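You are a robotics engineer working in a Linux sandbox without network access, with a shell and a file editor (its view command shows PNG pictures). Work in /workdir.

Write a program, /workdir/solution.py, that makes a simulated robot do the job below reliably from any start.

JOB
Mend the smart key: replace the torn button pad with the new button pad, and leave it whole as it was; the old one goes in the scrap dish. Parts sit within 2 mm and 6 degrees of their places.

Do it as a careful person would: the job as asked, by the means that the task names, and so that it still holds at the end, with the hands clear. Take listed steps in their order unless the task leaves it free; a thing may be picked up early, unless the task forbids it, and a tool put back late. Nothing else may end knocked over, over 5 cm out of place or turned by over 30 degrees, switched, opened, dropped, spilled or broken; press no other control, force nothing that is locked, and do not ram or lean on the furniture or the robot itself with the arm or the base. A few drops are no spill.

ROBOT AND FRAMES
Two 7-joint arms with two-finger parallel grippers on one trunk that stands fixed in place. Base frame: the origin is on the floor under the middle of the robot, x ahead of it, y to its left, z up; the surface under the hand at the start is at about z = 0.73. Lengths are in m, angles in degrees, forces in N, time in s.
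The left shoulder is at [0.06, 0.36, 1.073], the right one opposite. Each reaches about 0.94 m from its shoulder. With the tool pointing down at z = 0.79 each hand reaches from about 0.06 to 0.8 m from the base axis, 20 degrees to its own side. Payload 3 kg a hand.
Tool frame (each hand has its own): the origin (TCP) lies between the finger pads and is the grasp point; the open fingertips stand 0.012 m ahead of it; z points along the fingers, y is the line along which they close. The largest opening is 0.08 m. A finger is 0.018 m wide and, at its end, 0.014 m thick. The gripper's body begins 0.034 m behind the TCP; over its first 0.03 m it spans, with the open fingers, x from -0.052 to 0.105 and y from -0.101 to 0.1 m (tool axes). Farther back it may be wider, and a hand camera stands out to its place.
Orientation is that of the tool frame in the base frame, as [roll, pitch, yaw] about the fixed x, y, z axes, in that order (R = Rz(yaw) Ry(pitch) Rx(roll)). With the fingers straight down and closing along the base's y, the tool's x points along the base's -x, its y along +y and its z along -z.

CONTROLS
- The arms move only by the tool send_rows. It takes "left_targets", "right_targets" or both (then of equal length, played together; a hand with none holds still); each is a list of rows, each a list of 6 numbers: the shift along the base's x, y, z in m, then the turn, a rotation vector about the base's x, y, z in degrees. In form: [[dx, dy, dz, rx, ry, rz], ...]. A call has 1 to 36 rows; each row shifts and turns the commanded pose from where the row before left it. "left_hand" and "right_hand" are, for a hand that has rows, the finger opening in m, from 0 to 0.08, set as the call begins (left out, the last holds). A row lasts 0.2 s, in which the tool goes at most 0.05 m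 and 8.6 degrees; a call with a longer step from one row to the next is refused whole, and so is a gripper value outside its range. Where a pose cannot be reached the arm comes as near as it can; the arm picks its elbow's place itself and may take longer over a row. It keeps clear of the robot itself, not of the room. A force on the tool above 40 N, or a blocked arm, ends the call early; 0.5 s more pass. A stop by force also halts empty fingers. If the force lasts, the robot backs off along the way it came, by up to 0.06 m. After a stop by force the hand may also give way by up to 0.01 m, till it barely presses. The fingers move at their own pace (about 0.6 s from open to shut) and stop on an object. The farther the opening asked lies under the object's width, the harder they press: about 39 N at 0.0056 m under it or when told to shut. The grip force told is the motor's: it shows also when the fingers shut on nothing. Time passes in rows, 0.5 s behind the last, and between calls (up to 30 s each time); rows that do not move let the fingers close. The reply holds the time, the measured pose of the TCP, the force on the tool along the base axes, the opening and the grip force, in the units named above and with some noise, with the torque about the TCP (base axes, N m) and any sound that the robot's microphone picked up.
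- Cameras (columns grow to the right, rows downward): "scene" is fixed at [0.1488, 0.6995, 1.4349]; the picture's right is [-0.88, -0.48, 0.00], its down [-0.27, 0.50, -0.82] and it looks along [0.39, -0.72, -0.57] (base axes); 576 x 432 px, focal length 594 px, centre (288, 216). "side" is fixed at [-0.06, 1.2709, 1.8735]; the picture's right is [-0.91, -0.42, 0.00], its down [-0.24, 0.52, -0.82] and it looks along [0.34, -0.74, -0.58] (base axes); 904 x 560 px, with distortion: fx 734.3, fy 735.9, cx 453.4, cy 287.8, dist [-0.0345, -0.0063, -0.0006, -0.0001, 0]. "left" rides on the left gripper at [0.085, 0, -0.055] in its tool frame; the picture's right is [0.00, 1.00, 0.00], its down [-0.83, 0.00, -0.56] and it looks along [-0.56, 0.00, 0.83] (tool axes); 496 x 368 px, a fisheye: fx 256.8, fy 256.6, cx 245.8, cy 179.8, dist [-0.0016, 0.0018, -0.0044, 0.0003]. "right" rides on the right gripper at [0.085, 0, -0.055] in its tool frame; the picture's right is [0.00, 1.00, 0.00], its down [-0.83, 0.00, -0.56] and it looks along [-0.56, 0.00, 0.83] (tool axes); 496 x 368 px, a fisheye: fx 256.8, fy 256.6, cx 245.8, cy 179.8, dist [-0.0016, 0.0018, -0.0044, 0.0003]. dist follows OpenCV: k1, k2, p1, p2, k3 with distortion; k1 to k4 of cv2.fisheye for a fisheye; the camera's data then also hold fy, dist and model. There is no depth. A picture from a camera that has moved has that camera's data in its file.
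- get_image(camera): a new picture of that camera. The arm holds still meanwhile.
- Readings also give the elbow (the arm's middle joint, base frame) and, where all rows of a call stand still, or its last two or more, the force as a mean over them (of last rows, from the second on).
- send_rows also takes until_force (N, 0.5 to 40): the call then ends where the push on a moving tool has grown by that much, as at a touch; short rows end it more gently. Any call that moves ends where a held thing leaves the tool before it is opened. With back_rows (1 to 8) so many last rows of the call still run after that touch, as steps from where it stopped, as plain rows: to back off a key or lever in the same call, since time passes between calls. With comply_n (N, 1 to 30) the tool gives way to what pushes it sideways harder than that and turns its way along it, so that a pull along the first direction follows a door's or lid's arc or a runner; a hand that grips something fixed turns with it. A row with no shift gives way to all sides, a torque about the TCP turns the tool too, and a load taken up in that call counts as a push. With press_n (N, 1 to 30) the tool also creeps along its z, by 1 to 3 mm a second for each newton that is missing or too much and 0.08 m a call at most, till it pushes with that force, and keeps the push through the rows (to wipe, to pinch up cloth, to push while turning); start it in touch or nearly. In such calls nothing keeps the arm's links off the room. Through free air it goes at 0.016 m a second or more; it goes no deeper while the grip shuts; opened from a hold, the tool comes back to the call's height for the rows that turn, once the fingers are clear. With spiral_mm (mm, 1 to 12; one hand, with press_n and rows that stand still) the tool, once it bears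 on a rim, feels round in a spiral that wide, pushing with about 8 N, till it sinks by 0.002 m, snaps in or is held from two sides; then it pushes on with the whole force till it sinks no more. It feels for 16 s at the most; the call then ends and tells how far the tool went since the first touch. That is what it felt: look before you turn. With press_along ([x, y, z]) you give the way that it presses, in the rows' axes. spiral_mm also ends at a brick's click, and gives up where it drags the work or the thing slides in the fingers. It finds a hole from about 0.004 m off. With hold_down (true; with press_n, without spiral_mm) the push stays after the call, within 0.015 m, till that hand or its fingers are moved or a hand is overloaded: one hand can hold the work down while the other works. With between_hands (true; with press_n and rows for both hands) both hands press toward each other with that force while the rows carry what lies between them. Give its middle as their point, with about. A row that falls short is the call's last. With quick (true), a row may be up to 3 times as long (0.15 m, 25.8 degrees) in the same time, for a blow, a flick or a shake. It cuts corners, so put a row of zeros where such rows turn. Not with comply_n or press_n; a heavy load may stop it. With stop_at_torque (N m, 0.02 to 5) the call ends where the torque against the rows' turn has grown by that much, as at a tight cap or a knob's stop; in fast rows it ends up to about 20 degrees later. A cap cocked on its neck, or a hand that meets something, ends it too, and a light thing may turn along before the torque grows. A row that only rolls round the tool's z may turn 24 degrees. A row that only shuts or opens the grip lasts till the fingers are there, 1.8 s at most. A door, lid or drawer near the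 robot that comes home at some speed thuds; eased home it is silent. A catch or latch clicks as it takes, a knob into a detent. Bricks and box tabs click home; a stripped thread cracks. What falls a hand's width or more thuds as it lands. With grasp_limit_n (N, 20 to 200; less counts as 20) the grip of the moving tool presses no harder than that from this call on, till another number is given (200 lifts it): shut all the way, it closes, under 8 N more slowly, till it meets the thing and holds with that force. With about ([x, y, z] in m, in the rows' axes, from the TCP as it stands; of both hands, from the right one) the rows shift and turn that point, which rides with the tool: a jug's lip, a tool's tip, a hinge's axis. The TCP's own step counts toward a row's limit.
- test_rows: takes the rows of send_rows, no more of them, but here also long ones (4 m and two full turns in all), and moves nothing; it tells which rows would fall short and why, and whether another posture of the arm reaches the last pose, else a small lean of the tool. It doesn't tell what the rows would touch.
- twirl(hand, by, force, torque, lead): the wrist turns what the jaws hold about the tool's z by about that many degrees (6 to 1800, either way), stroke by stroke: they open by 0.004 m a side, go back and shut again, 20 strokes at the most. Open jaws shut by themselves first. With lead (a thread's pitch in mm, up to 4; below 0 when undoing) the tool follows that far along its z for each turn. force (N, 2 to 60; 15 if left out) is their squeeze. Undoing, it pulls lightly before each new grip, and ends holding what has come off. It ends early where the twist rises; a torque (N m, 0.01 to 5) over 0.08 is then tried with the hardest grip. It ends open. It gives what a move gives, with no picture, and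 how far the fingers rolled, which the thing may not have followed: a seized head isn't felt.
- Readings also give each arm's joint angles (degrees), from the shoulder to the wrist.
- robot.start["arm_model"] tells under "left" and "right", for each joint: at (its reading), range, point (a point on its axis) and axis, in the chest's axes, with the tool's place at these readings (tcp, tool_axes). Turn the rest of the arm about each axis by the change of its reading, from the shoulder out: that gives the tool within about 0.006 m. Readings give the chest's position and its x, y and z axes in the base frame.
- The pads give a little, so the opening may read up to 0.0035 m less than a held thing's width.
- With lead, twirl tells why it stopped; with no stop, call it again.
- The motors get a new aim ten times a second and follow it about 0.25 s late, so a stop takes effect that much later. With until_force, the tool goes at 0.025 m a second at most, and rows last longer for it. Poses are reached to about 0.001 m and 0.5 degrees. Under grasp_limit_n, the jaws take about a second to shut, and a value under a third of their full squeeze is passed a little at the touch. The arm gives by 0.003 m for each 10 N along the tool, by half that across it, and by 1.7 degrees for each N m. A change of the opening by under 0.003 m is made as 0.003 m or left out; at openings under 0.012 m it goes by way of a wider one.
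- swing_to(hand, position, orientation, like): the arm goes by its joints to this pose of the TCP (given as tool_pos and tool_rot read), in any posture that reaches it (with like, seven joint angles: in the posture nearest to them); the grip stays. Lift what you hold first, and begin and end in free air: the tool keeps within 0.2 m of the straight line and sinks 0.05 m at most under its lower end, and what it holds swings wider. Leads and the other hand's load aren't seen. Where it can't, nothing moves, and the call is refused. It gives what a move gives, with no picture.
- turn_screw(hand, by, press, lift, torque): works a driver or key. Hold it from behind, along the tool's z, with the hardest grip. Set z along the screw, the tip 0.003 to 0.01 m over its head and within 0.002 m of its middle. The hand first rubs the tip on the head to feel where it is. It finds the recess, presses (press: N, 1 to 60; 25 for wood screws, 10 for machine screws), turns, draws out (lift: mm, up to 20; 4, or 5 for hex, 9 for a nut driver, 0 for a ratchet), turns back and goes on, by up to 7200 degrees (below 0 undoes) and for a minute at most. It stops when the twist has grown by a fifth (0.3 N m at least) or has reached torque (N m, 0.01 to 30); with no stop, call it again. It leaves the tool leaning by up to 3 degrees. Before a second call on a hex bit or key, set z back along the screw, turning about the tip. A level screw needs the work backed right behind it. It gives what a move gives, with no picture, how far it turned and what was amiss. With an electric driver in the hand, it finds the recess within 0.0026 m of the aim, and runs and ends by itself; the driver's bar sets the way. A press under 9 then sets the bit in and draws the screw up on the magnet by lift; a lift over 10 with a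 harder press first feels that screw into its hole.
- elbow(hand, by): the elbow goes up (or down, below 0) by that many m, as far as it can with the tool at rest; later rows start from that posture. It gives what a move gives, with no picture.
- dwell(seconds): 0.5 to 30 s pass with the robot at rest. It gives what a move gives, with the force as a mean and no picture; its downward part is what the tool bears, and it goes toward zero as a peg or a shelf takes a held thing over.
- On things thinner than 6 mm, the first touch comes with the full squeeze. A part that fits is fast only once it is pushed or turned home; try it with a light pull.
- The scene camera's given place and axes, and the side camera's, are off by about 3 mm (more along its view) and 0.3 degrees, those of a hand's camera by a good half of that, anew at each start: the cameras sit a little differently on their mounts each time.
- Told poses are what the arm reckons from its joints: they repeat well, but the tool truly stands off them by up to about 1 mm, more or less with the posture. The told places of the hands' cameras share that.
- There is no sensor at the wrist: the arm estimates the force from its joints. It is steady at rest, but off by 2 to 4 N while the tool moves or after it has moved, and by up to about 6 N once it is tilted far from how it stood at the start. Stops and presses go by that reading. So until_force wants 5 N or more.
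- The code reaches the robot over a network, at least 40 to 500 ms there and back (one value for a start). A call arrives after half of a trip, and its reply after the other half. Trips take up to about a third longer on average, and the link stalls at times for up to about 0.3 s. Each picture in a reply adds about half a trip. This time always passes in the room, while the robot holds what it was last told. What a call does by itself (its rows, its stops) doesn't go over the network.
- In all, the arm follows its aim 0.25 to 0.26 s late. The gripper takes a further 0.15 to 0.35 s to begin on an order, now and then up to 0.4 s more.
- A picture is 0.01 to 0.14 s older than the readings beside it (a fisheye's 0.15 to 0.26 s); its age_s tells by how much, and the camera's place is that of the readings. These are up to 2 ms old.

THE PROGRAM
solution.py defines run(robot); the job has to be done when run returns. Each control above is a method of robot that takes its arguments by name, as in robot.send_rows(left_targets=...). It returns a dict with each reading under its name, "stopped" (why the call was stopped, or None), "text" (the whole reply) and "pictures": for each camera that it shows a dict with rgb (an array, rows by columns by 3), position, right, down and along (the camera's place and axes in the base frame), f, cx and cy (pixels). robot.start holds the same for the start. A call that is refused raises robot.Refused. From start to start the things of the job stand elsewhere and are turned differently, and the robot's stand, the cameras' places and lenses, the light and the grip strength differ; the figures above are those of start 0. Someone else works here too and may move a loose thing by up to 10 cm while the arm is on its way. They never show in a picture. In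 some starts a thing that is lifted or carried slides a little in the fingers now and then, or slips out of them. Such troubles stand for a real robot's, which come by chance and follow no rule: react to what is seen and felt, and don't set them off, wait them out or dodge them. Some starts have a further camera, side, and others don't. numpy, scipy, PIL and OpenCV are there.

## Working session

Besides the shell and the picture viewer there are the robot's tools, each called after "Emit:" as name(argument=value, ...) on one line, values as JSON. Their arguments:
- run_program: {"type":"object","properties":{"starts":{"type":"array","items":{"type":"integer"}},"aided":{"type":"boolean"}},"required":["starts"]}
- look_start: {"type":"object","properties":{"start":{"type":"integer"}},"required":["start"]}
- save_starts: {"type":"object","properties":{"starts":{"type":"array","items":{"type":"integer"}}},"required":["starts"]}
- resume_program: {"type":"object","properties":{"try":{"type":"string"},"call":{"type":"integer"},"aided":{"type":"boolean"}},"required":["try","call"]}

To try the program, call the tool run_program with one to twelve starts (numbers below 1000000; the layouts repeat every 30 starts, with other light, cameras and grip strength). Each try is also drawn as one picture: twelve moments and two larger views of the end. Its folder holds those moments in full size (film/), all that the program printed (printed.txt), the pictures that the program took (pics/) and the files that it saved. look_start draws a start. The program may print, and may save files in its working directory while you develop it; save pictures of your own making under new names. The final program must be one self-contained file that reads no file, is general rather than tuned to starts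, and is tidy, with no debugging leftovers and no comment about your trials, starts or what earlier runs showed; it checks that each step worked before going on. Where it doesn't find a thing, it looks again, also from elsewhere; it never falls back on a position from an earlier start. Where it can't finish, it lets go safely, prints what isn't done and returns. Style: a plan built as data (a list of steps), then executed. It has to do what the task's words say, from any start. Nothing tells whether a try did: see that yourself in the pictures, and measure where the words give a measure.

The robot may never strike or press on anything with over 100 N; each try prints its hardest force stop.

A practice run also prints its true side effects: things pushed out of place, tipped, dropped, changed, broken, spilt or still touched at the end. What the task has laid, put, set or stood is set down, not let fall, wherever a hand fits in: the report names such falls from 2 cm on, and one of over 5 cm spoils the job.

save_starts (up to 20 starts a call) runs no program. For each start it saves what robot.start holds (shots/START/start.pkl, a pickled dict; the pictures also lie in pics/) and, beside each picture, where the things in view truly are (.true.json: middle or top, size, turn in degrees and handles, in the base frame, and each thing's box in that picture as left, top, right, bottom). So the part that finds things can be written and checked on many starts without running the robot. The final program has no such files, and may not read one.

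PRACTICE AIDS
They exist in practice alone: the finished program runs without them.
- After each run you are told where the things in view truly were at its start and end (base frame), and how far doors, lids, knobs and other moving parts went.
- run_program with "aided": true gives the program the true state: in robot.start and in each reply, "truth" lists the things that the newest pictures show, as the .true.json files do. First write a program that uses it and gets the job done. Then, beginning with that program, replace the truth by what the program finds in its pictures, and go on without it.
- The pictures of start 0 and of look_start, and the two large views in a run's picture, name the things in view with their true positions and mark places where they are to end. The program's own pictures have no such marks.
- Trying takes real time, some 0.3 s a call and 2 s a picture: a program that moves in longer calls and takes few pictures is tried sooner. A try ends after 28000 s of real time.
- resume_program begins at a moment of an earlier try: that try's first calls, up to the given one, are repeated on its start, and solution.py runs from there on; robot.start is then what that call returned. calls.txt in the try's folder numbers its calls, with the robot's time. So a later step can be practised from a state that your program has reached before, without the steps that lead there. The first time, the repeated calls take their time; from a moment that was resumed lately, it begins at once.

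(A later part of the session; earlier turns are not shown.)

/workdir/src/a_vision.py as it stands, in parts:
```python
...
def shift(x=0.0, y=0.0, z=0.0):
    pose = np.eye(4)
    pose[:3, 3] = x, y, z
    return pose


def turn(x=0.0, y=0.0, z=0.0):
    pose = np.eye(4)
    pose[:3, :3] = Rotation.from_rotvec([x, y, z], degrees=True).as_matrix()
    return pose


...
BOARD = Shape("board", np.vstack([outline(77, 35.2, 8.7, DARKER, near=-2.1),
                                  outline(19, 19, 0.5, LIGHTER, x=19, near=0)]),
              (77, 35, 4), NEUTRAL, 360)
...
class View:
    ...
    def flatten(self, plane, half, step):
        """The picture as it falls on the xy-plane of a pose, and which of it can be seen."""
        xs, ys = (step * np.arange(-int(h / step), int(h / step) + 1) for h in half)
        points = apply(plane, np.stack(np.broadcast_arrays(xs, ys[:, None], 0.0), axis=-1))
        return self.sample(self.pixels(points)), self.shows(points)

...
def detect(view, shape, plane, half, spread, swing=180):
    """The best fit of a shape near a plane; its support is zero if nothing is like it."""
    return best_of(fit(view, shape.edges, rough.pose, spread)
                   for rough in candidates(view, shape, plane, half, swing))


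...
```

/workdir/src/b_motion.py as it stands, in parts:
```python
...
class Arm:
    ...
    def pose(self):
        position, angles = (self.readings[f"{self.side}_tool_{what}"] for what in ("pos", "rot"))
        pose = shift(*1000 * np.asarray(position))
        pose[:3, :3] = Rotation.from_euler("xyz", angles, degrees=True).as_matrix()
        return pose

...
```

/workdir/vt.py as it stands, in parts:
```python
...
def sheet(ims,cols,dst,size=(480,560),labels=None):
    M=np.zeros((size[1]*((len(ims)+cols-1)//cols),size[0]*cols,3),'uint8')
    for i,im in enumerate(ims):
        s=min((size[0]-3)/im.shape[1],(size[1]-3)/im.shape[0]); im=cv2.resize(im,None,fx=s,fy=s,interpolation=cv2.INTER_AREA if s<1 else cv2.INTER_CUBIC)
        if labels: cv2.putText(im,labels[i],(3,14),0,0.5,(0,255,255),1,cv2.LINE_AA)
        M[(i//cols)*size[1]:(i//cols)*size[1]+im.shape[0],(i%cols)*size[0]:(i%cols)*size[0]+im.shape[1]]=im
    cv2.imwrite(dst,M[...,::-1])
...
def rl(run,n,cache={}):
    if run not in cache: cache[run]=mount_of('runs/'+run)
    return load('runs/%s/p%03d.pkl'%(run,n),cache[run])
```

View /tmp/a.png

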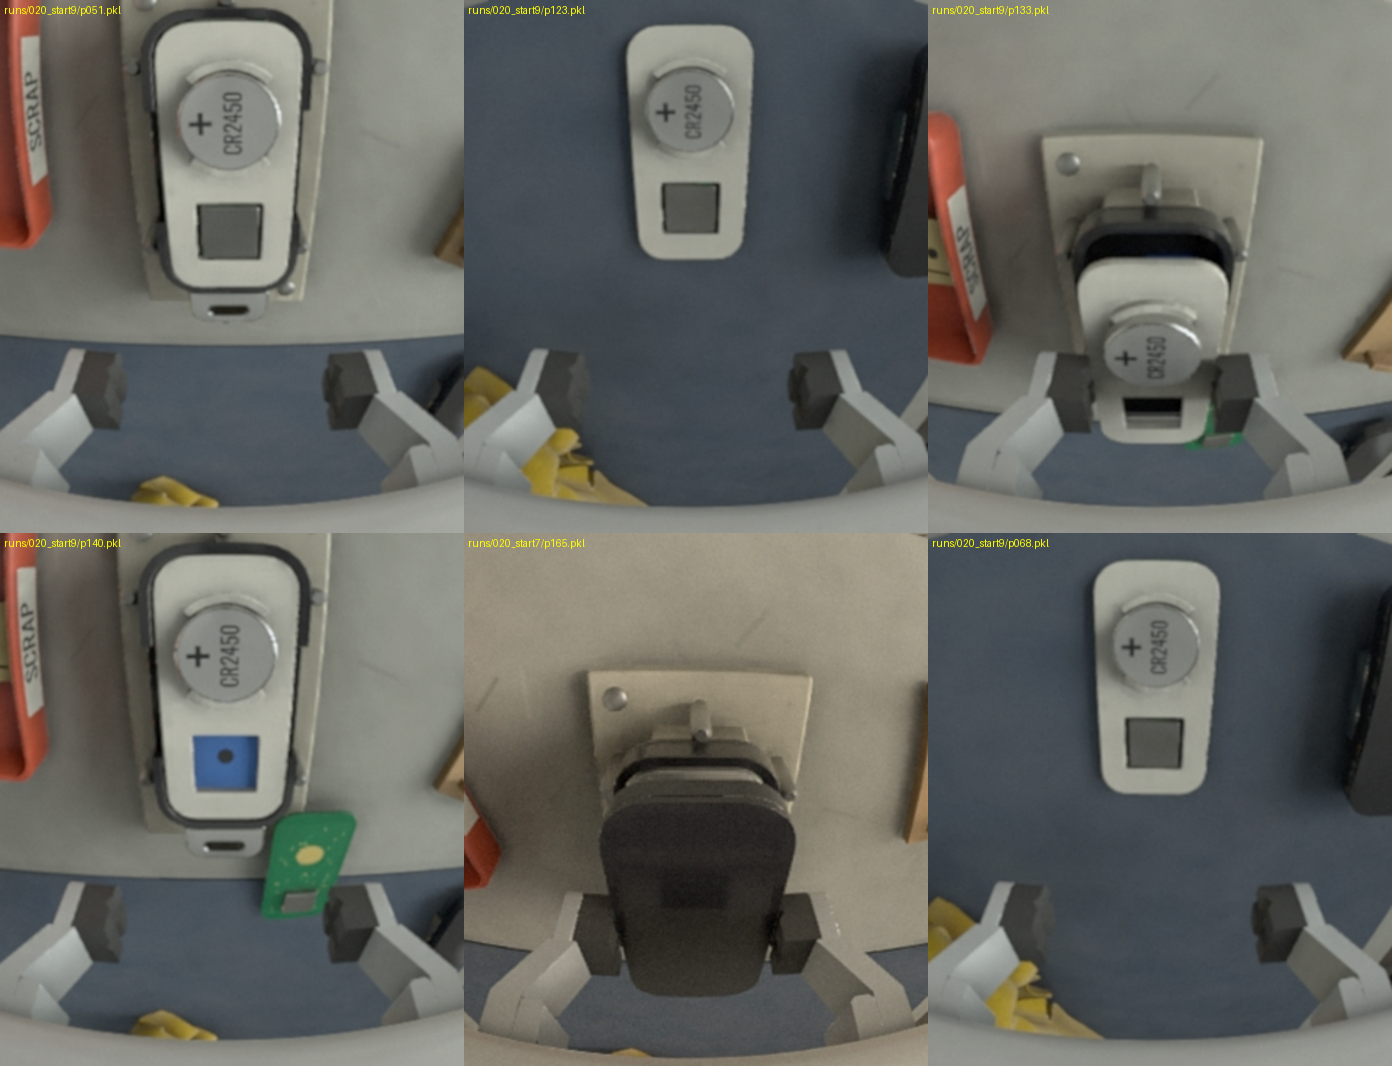

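```bash
cd /workdir && grep -hE 'scrap dish|^dish|^in dish|hold torn' runs/020_start*/log.txt | grep -v '#' | cut -c1-170; ls runs/020_start9/*.pkl | tail -6 | tr '\n' ' '; python3 - <<'E'
import glob
for r in sorted(glob.glob('/workdir/runs/0[01]*_start0')): print(r[-10:],[f[-8:-4] for f in sorted(glob.glob(r+'/*.pkl'))][:40])
E
cat > t15.py <<'E'
from vt import *
ims=[]
def grid(v,P,half=(50,25)):
    flat,sh=v.flatten(P,half,0.1); im=(255*(flat/255)**0.7).astype('uint8').copy(); cx,cy=half[0]*10,half[1]*10
    for x in range(-40,41,10): cv2.line(im,(cx+10*x,cy-8),(cx+10*x,cy+8),(255,0,0),1); cv2.line(im,(cx+10*x,0),(cx+10*x,20),(255,0,0),1); cv2.putText(im,str(x),(cx+10*x+2,32),0,.5,(255,255,0),1)
    for y in range(-20,21,10): cv2.line(im,(0,cy+10*y),(20,cy+10*y),(255,0,0),1)
    return im
v=rl('020_start9',51); f=detect(v,BOARD,shift(513.6,-110,762.3)@turn(z=90),(5,5),(5,5,3,2,2,5),10)
ims.append(grid(v,f.pose@shift(z=5)))
ims.append(grid(v,f.pose))
v=rl('020_start9',140); ims.append(grid(v,shift(478,-20,739.3)@turn(z=89)@turn(y=6)))
sheet(ims,1,'/tmp/a.png',size=(1000,480))
E
python3 t15.py
```

```text
== find the new pad, the scrap dish and room on the mat
wide scrap dish [587.2, 37.7, 748.9, 5.6, 0.0, 0.2]@0.88
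== put the torn pad in the scrap dish
close scrap dish [586.4, 37.5, 751.5, 5.2, 0.2, 0.6]@0.68
dish [586.5, 37.8, 752.1, 4.9, 0.1, 0.6]@0.75
hold torn pad firm [0.06, -0.0, -0.1, -0.0, 0.31, -0.02] 0.80 loose [2.39, 0.01, -1.89, -0.09, -0.54, -0.05] 0.96
in dish [-1.9, 0.2, -10.5, -0.2, -0.3, -0.1]
== find the new pad, the scrap dish and room on the mat
wide scrap dish [739.7, 21.0, 748.4, 103.4, 0.2, 0.1]@0.95
== put the torn pad in the scrap dish
close scrap dish [738.5, 22.2, 750.6, 103.8, 0.8, -0.1]@0.93
dish [739.0, 22.5, 750.4, 103.8, 0.8, -0.1]@0.81
hold torn pad firm [-0.5, -0.0, -0.05, -0.01, 0.04, 0.01] 0.80 loose [2.21, 0.01, -2.11, -0.19, -1.24, -0.01] 0.96
in dish [0.2, 1.8, -10.7, -89.9, -0.3, -0.5]
== find the new pad, the scrap dish and room on the mat
wide scrap dish [611.5, -130.8, 749.2, 84.4, 0.0, -0.0]@0.90
== put the torn pad in the scrap dish
close scrap dish [611.6, -129.2, 750.7, 84.5, 0.5, 0.1]@0.77
dish [612.2, -128.7, 750.1, 84.5, 0.6, 0.1]@0.76
hold torn pad firm [-0.2, 0.01, -0.06, 0.03, -0.06, -0.06] 0.78 loose [1.99, -0.01, -1.82, 0.28, -1.23, -0.12] 0.95
in dish [0.2, 1.7, -10.5, -89.8, 0.2, 0.0]
runs/020_start9/p133.pkl runs/020_start9/p140.pkl runs/020_start9/p143.pkl runs/020_start9/p155.pkl runs/020_start9/p162.pkl runs/020_start9/p172.pkl 003_start0 ['0/a0']
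004_start0 ['0/a0', '0/a1', '/a10', '0/a2', '0/a3', '0/a4', '0/a5', '0/a6', '0/a7', '0/a8', '0/a9', '0/l0', '0/l1', '0/l2', '0/l3']
005_start0 ['0/a0', '0/a1', '0/a2', '0/l0', '0/l1', '0/l2', '0/l3', '0/l4', '0/l5', '0/l6', '0/l7', '0/l9']
006_start0 ['0/j0', '0/j1', '0/j2', '0/j3', '0/j4', '0/l0', '0/l1', '0/l2', '0/l3', '0/l4']
007_start0 ['0/a0', '0/a1', '0/a2', '0/a3', '0/a4', '0/a5', '0/a6', '0/a7', '0/a8', '0/a9', '0/l0', '0/l1', '0/l2', '0/l9']
008_start0 ['0/a1', '0/a2', '0/a3', '0/a4', '0/a5', '0/a6', '0/a9', '0/c0', '0/j0', '0/j1', '0/j2', '0/j3', '0/j4', '0/l1', '0/l2', '0/l9']
009_start0 ['cov0', 'cov1', 'cov2', 'cov3', 'cov4', 'cov5', 'ovh0', 'ovh1', 'ovh2', 'ovt0', 'ovt1', 'ovt2', 'ovt3', 'ovt4', 'ovt5', 'dish', 'emp0', 'emp1', 'emp2', 'emp3', 'emp4', 'emp5', 'new0', 'new1', 'new2', 'new3', 'new4', 'new5', 'old0', 'old1', 'old2', 'old3', 'old4', 'old5', 'ldh0', 'ldh1', 'ldh2', 'ldh3', 'stk0', 'stk1']
010_start0 []
011_start0 ['dish', 'emp0', 'emp1', 'emp2', 'emp3', 'emp4', 'emp5', 'new0', 'new1', 'new2', 'new3', 'new4', 'new5', 'old0', 'old1', 'old2', 'old3', 'old4', 'old5', 'ldh0', 'ldh1', 'ldh2', 'ldh3', 'tkh0', 'tkh1', 'tkh2', 'tkh3', 'tkt0', 'tkt1', 'tkt2', 'tkt3', 'tkt4', 'tkt5']
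012_start0 ['0/c0', '0/n0', '0/n1', '0/n2', '0/n3', '0/n4', '0/n5', '0/s0', '0/s1', '0/s2', '0/s3', '0/s4', '0/s5']
013_start0 ['0/c0', '0/c1', '0/c2', '0/c3', '0/c4', '0/c5', '0/c6', 'fin0', 'fin1', 'fin2', 'fin3', 'fin4', 'fin5']
014_start0 ['0/c5', '0/c6', '0/c7', '0/c8', 'fin0', 'fin1', 'fin2', 'fin3', 'fin4', 'fin5']
```

View /tmp/a.png

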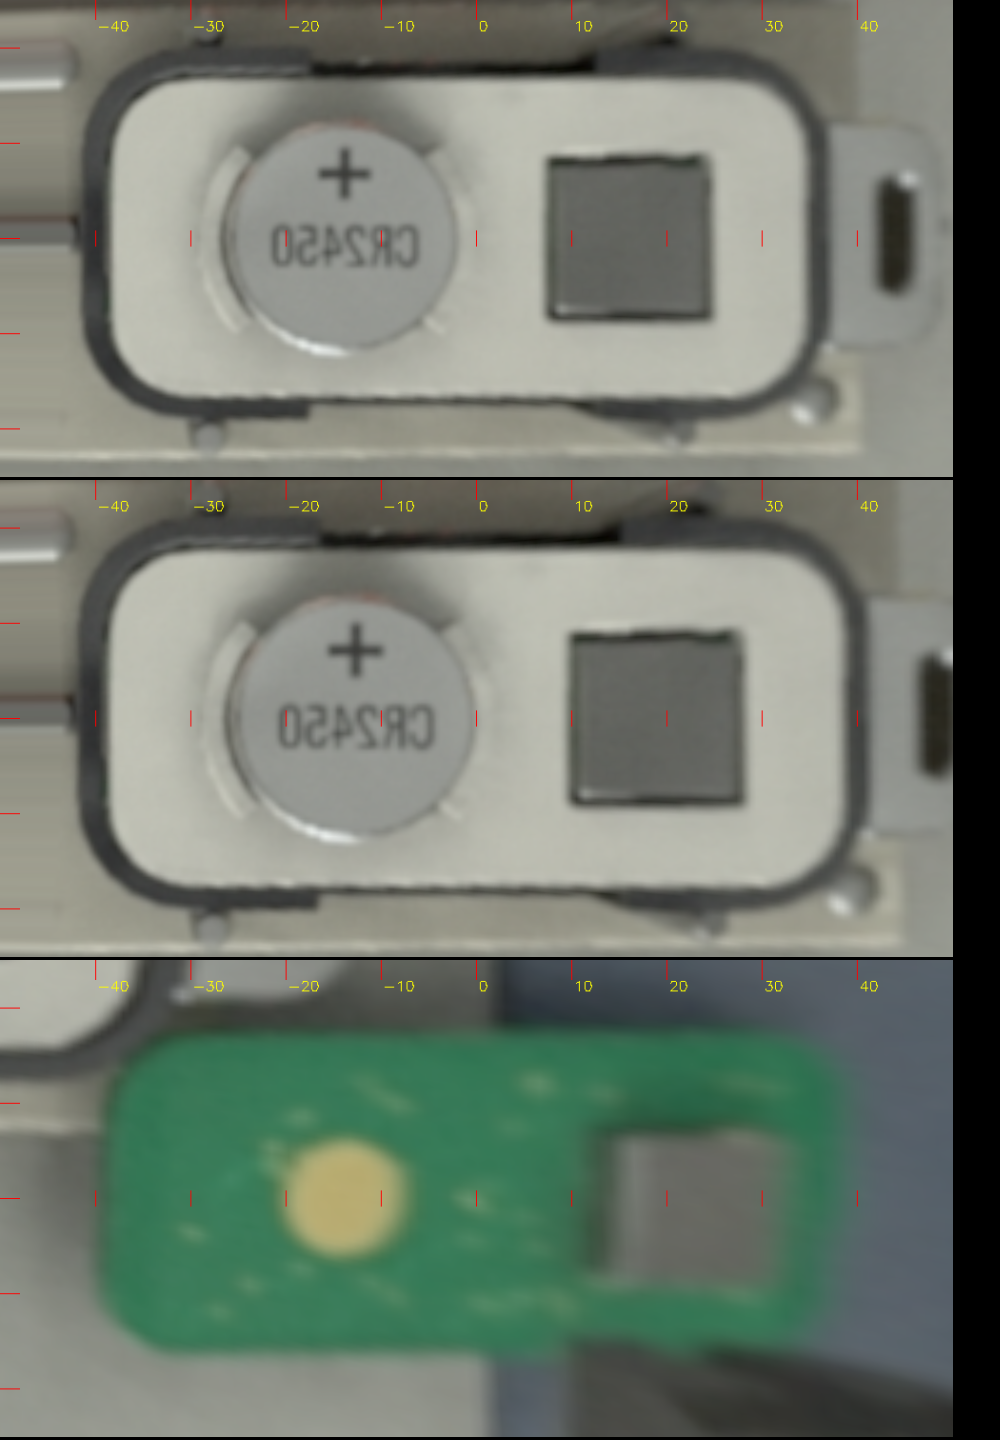

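```bash
cd /workdir && ls && cat build.sh && cat src/a_vision.py
```

```text
P.pkl
__pycache__
ba.py
ba1.py
build.sh
col.py
crop.py
dg.sh
geo.py
lib0.py
main.py
main_seq.py
mont.py
mount0.pkl
old_b_motion_v1.py
pics
runs
shots
solution.py
src
start0
t1.py
t10.py
t11.py
t12.py
t13.py
t14.py
t15.py
t2.py
t3.py
t4.py
t5.py
t6.py
t7.py
t8.py
t9.py
v
vt.py
#!/bin/bash
# build.sh dev|final
cd /workdir
if [ "$1" = final ]; then cat src/a_vision.py src/b_motion.py | grep -v '#DEV$' > solution.py; else cat src/a_vision.py src/b_motion.py src/c_dev.py > solution.py; fi
python3 -m py_compile solution.py && wc -l solution.py
"""Mend the smart key: swap its torn button pad for the new one and close it again.

Lengths are in mm and angles in degrees. A pose is a 4 x 4 matrix in the base frame. The frame of
a part has its origin in the middle of its top face, x along it toward the key's loop and z up.
"""
from contextlib import suppress
from dataclasses import dataclass, replace
from itertools import chain, product

import cv2
import numpy as np
from numpy.linalg import inv, norm
from scipy.ndimage import gaussian_filter1d
from scipy.spatial.transform import Rotation


# ------------------------------------------------------------------------------------------ poses

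def shift(x=0.0, y=0.0, z=0.0):
    pose = np.eye(4)
    pose[:3, 3] = x, y, z
    return pose


def turn(x=0.0, y=0.0, z=0.0):
    pose = np.eye(4)
    pose[:3, :3] = Rotation.from_rotvec([x, y, z], degrees=True).as_matrix()
    return pose


def offset(six):
    return shift(*six[:3]) @ turn(*six[3:])


def as_six(pose):
    return np.r_[pose[:3, 3], Rotation.from_matrix(pose[:3, :3]).as_rotvec(degrees=True)]


def apply(pose, points):
    return points @ pose[:3, :3].T + pose[:3, 3]


def heading(pose):
    return np.degrees(np.arctan2(pose[1, 0], pose[0, 0]))


def tilt(pose):
    return np.degrees(np.arccos(np.clip(pose[2, 2], -1, 1)))


def wrap(angle, period=360):
    return (angle + period / 2) % period - period / 2


def level(pose, z=None):
    """The pose laid flat, at height z if one is given."""
    return shift(pose[0, 3], pose[1, 3], pose[2, 3] if z is None else z) @ turn(z=heading(pose))


def unit(vectors):
    return vectors / (norm(vectors, axis=-1, keepdims=True) + 1e-9)


DOWN = turn(y=180)  # the tool over a part: fingers across it, camera behind it
MOUNT = shift(85, 0, -55) @ turn(y=-34.27) @ turn(z=90)  # a hand's camera in its tool frame


# ----------------------------------------------------------------------------------------- shapes

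LIGHTER, DARKER, LESS_BLUE, LESS_RED, ANY = (1, 1, 1), (-1, -1, -1), (1, 0, -1), (-1, 1, 0), (0, 0, 0)


def outline(length, width, radius, outward, x=0.0, z=0.0, near=np.nan, far=0.0, pitch=2.5):
    """Edge samples of a rounded rectangle: rows of x, y, far z, near z, direction, colour step.

    `near` and `far` tell how far above z the edge shows on the side that faces the camera and on
    the other; NaN is an edge that cannot be trusted. `outward` is how the colour changes there.
    """
    a, b = length / 2 - radius, width / 2 - radius

    def spread(size):
        count = int(round(size / pitch))
        return (np.arange(count) + 0.5) / max(count, 1)

    quarter = [(a * t, b + radius, 0, 1) for t in spread(a)]
    quarter += [(a + radius, b * t, 1, 0) for t in spread(b)]
    quarter += [(a + radius * np.cos(t), b + radius * np.sin(t), np.cos(t), np.sin(t))
                for t in spread(radius * np.pi / 2) * np.pi / 2]
    return np.array([(x + i * px, j * py, z + far, z + near, j * ny, -i * nx, 0, *outward)
                     for px, py, nx, ny in quarter for i in (1, -1) for j in (1, -1)])


def finger_edges(gap):
    """Edge samples of the two dark finger pads, in the tool frame."""
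    rows = []
    for side in (1, -1):
        for start, end in np.array(FINGER_PAD) + (0, gap / 2, 0):
            start, end = (start, end) if side > 0 else (end * (1, -1, 1), start * (1, -1, 1))
            for x, y, z in np.linspace(start, end, int(norm(end - start))):
                rows.append((x, y, z, z, *unit(end - start), *LIGHTER))
    return np.array(rows)


@dataclass(frozen=True, eq=False)
class Shape:
    name: str
    edges: np.ndarray
    size: tuple  # length, width, height
    tint: tuple  # bounds of log(red / green) and of log(blue / green) on the top face
    period: int = 180  # the turn after which it looks the same

    @property
    def corners(self):
        length, width, height = self.size
        return np.array([*product((-length / 2, length / 2), (-width / 2, width / 2), (0, -height))])


FINGER_PAD = (((9.1, 2, 9.2), (9.1, 8, 9.2)), ((9.1, 9.15, 7.7), (9.1, 9.25, -4.1)),
              ((7.1, 7.85, -6.1), (-7.1, 7.85, -6.1)), ((-9.1, 7, -5.35), (-9.1, 2, -5.35)))
NEUTRAL = (-0.2, 0.3, -0.3, 0.2)
DOTS = np.vstack([outline(4.7, 4.7, 2.35, LIGHTER, x=x, near=0, pitch=1.3) for x in (-17, 0, 17)])
HOLES = np.vstack([outline(11, 18, 2.7, DARKER, x=x, z=-7.5, near=0, far=-1.9) for x in (-17, 0, 17)])
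RIM = np.array([row for row in outline(84, 41.7, 12.1, LIGHTER) if abs(row[0]) > 17])
LOOP = np.vstack([[row for row in outline(40, 26, 4, ANY, x=35, z=-9) if row[0] > 45],
                  outline(5, 13, 2, ANY, x=49, z=-9, near=0, pitch=1.5)])

KEY = Shape("key", outline(84, 41.9, 12.4, LIGHTER), (84, 42, 19), NEUTRAL)
COVER = Shape("cover", outline(84, 41.9, 12.4, ANY, near=-8.6), (84, 42, 16), NEUTRAL)
SHELL = Shape("shell", RIM, (84, 42, 10), (-9, 9, -9, 9))
EMPTY_SHELL = replace(SHELL, name="empty shell", edges=np.vstack([RIM, HOLES]))
BOARD = Shape("board", np.vstack([outline(77, 35.2, 8.7, DARKER, near=-2.1),
                                  outline(19, 19, 0.5, LIGHTER, x=19, near=0)]),
              (77, 35, 4), NEUTRAL, 360)
OLD_PAD = Shape("torn pad", np.vstack([outline(56, 28.1, 4.3, ANY), DOTS]),
                (56, 28, 6.5), (0.0, 0.35, -0.9, -0.28))
NEW_PAD = Shape("new pad", np.vstack([outline(56, 28.1, 4.3, LESS_BLUE, near=-3.9), DOTS]),
                (56, 28, 6.5), (-1.2, -0.18, 0.22, 1.2))
SQUEEZED_PAD = replace(NEW_PAD, edges=np.vstack([outline(56, 27.3, 4.3, LESS_BLUE, near=-3.9), DOTS]))
DISH = Shape("scrap dish", outline(97.3, 67.3, 8, LESS_RED, near=-19.5, pitch=3),
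             (100, 70, 20), (0.5, 3, -2, 0.1))


# ----------------------------------------------------------------------------------------- seeing

class View:
    """A picture of a hand's camera, with the state of that hand."""

    def __init__(self, picture, tool, gap, mount):
        self.rgb = picture["rgb"].astype(np.float32)
        self.focal = np.array([picture["f"], picture.get("fy", picture["f"])])
        self.centre = np.array([picture["cx"], picture["cy"]])
        self.lens = np.r_[np.asarray(picture["dist"])[::-1], 1]
        self.tool, self.gap = tool, gap
        self.camera = tool @ mount
        self.eye = self.camera[:3, 3]

    def pixels(self, points):
        local = (points - self.eye) @ self.camera[:3, :3]
        angle = np.arctan2(norm(local[..., :2], axis=-1), local[..., 2])
        radius = angle * np.polyval(self.lens, np.minimum(angle, 1.3) ** 2)
        return self.centre + self.focal * unit(local[..., :2]) * radius[..., None]

    def sample(self, pixels):
        return cv2.remap(self.rgb, pixels.astype(np.float32), None, cv2.INTER_LINEAR,
                         borderMode=cv2.BORDER_REPLICATE)

    def shows(self, points):
        """Which points are in the picture and not behind the hand."""
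        pixels = self.pixels(points)
        shown = np.all((pixels > 4) & (pixels < np.array(self.rgb.shape[1::-1]) - 5), axis=-1)
        shown &= norm(pixels - self.centre, axis=-1) < 255
        eye = apply(inv(self.tool), self.eye)
        rays = apply(inv(self.tool), points) - eye
        for x in (10, 0, -10):
            share = (x - eye[0]) / np.minimum(rays[..., 0], -1e-6)
            side = np.abs(eye[1] + share * rays[..., 1]) - self.gap / 2
            depth = eye[2] + share * rays[..., 2]
            flare = np.maximum(-3 - depth, 0)
            finger = (side > -1.5) & (side < 17 + 1.3 * flare) & (depth < 14)
            shown &= ~((share < 1) & (finger | (depth < -24 - 0.4 * x)))
        return shown

    def flatten(self, plane, half, step):
        """The picture as it falls on the xy-plane of a pose, and which of it can be seen."""
        xs, ys = (step * np.arange(-int(h / step), int(h / step) + 1) for h in half)
        points = apply(plane, np.stack(np.broadcast_arrays(xs, ys[:, None], 0.0), axis=-1))
        return self.sample(self.pixels(points)), self.shows(points)

    def find_edges(self, edges, pose, reach, on_hand=False):
        """Look for each edge sample within `reach` pixels of where the pose puts it."""
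        eye = apply(inv(pose), self.eye)
        near = (eye[1] - edges[:, 1]) * edges[:, 4] > (eye[0] - edges[:, 0]) * edges[:, 5]
        points = np.c_[edges[:, :2], np.where(near, edges[:, 3], edges[:, 2])]
        usable = np.isfinite(points[:, 2])
        if not on_hand:
            usable &= self.shows(apply(pose, np.nan_to_num(points)))
        points, edges = points[usable], edges[usable]
        if not len(points):
            return points, np.zeros((0, 2)), np.zeros((0, 2)), np.zeros(0)
        at = self.pixels(apply(pose, points))
        along = unit(self.pixels(apply(pose, points + 0.1 * edges[:, 4:7])) - at)
        across = along[:, ::-1] * (1, -1)
        steps = np.arange(-reach - 2, reach + 2.1, 0.25)
        line = at[:, None] + steps[:, None] * across[:, None]
        profile = sum(self.sample(line + k * along[:, None]) for k in (-1, 0, 1)) / 3
        slope = 4 * gaussian_filter1d(profile, 2.5, axis=1, order=1)
        strength = norm(slope, axis=2) * (np.einsum("nsc,nc->ns", slope, edges[:, 7:]) >= 0)
        left, mid, right = strength[:, :-2], strength[:, 1:-1], strength[:, 2:]
        peaks = (mid > left) & (mid >= right) & (np.abs(steps[1:-1]) <= reach)
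        merit = peaks * mid / (1 + (steps[1:-1] / reach) ** 2)
        best = np.arange(len(points)), merit.argmax(axis=1)
        fine = (left - right)[best] / np.minimum(2 * (left - 2 * mid + right)[best], -1e-6)
        found = at + across * (steps[1:-1][best[1]] + 0.25 * np.clip(fine, -1, 1))[:, None]
        contrast = (peaks * mid)[best] / (profile.mean(axis=(1, 2)) + 30)
        return points, found, across, contrast ** 2 / (contrast ** 2 + 0.04 ** 2)


def chroma(rgb):
    logs = np.log(rgb + 4)
    return logs[..., 0] - logs[..., 1], logs[..., 2] - logs[..., 1]


def tinted(rgb, tint):
    red, blue = chroma(rgb)
    return (tint[0] < red) & (red < tint[1]) & (tint[2] < blue) & (blue < tint[3])


@dataclass
class Fit:
    pose: np.ndarray
    support: float  # the share of the edges in sight that the picture bears out


def best_of(fits, count=None):
    """The best supported fit, or so many of the best."""
    ranked = sorted(fits, key=lambda found: -found.support)
    return ranked[:count] if count else (ranked + [Fit(np.eye(4), 0.0)])[0]


def candidates(view, shape, plane, half, swing=180, count=3):
    """Rough fits of a shape in a plane, within `half` of its origin and `swing` of its heading."""
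    step = max(0.7, norm(view.eye - plane[:3, 3]) / view.focal[0])
    border = int(np.hypot(*shape.size[:2]) / 2 / step) + 2
    flat, shown = view.flatten(plane, np.add(half, border * step), step)
    flat = cv2.GaussianBlur(flat, (0, 0), 0.8)
    gx, gy = (cv2.Sobel(np.log(flat + 30), -1, i, 1 - i, scale=1 / 8) for i in (1, 0))
    field = np.dstack([np.sum(gx * gx - gy * gy, axis=2), np.sum(2 * gx * gy, axis=2)])
    field *= (shown / (np.sum(gx * gx + gy * gy, axis=2) + 0.03 ** 2))[..., None]
    colour = np.where(shown, tinted(flat, shape.tint), 0.5).astype(np.float32)
    edges = shape.edges[np.abs(shape.edges[:, 2]) < 5]
    swing = min(swing, shape.period / 2)
    yaws = np.linspace(-swing, swing, 1 + 2 * int(swing * border / 130 + 0.99))
    scores = []
    for yaw in yaws:
        spin = turn(z=yaw)[:2, :2]
        cells = np.round(edges[:, :2] @ spin.T / step).astype(int) + border
        tx, ty = spin @ edges[:, 4:6].T
        stamp = np.zeros((2 * border + 1, 2 * border + 1, 2), np.float32)
        np.add.at(stamp, (cells[:, 1], cells[:, 0]), np.c_[ty * ty - tx * tx, -2 * tx * ty] / len(edges))
        face = cv2.fillConvexPoly(np.zeros(stamp.shape[:2], np.float32), cv2.convexHull(cells), 1)
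        share = cv2.matchTemplate(colour, face / face.sum(), cv2.TM_CCORR)
        scores.append(cv2.matchTemplate(field, stamp, cv2.TM_CCORR) * np.clip(3 * share - 1.2, 0, 1))
    scores, fits = np.array(scores), []
    while len(fits) < count and scores.max() > 0.08:
        k, row, col = np.unravel_index(scores.argmax(), scores.shape)
        x, y = step * (col - scores.shape[2] // 2), step * (row - scores.shape[1] // 2)
        fits.append(Fit(plane @ shift(x, y) @ turn(z=yaws[k]), scores.max()))
        scores[np.abs(wrap(yaws - yaws[k], shape.period)) < 20,
               max(row - 4, 0):row + 5, max(col - 4, 0):col + 5] = 0
    return fits


def fit(view, edges, start, spread, prior=None, on_hand=False):
    """Fit a pose to the edges in a view, beginning at `start`.

    `spread` is how far the six numbers of the pose may be expected to lie from `prior`.
    """
    prior = start if prior is None else prior
    x, stiffness = as_six(inv(prior) @ start), np.power(spread, -2.0)

    def misses(x):
        return np.sum((view.pixels(apply(prior @ offset(x), points)) - found) * across, axis=1)

    for reach in (5, 4, 3, 2, 1.5, 1.5):
        points, found, across, trust = view.find_edges(edges, prior @ offset(x), reach, on_hand)
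        miss, move = misses(x), np.zeros(6)
        slopes = np.transpose([(misses(x + d) - miss) / 0.01 for d in 0.01 * np.eye(6)])
        for _ in range(6):
            weighted = slopes.T * trust / (1 + ((miss + slopes @ move) / (0.35 * reach)) ** 2)
            move = np.linalg.solve(weighted @ slopes + np.diag(stiffness), -weighted @ miss - stiffness * x)
        x = x + move
    agreed = np.sum(trust * (np.abs(misses(x)) < 0.8))
    return Fit(prior @ offset(x), agreed / max(len(trust), 0.5 * np.isfinite(edges[:, 2]).sum()))


def true_mount(picture, gap):
    """Where the camera really sits on the hand, from where it sees the fingers."""
    view, origin = View(picture, np.eye(4), gap, MOUNT), shift(*MOUNT[:3, 3])
    edges = finger_edges(gap)
    edges[:, :4] -= MOUNT[[0, 1, 2, 2], 3]
    best = best_of(fit(view, edges, shift(*start) @ origin, (2, 2, 2, 0.17, 0.17, 0.17), origin, True)
                   for start in product((-4, -2, 0, 2, 4), (-2, 0, 2), (-3, 0, 3)))
    return Fit(origin @ inv(best.pose) @ MOUNT, best.support)


def detect(view, shape, plane, half, spread, swing=180):
    """The best fit of a shape near a plane; its support is zero if nothing is like it."""
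    return best_of(fit(view, shape.edges, rough.pose, spread)
                   for rough in candidates(view, shape, plane, half, swing))


def detect_leaning(view, shape, near):
    """The best fit of a shape at any slant, about the line of sight through a pose."""
    sight, slants = unit(near[:3, 3] - view.eye), (-45, -30, -15, 0, 15, 30, 45)
    planes = [shift(*depth * sight) @ level(near) @ turn(x=roll, y=pitch)
              for depth, roll, pitch in product((-12, 0, 12), slants, slants) if np.hypot(roll, pitch) < 50]
    rough = [found for plane in planes for found in candidates(view, shape, plane, (14, 14), 22, 1)]
    return best_of(fit(view, shape.edges, found.pose, (5, 5, 6, 8, 8, 5)) for found in best_of(rough, 12))
```

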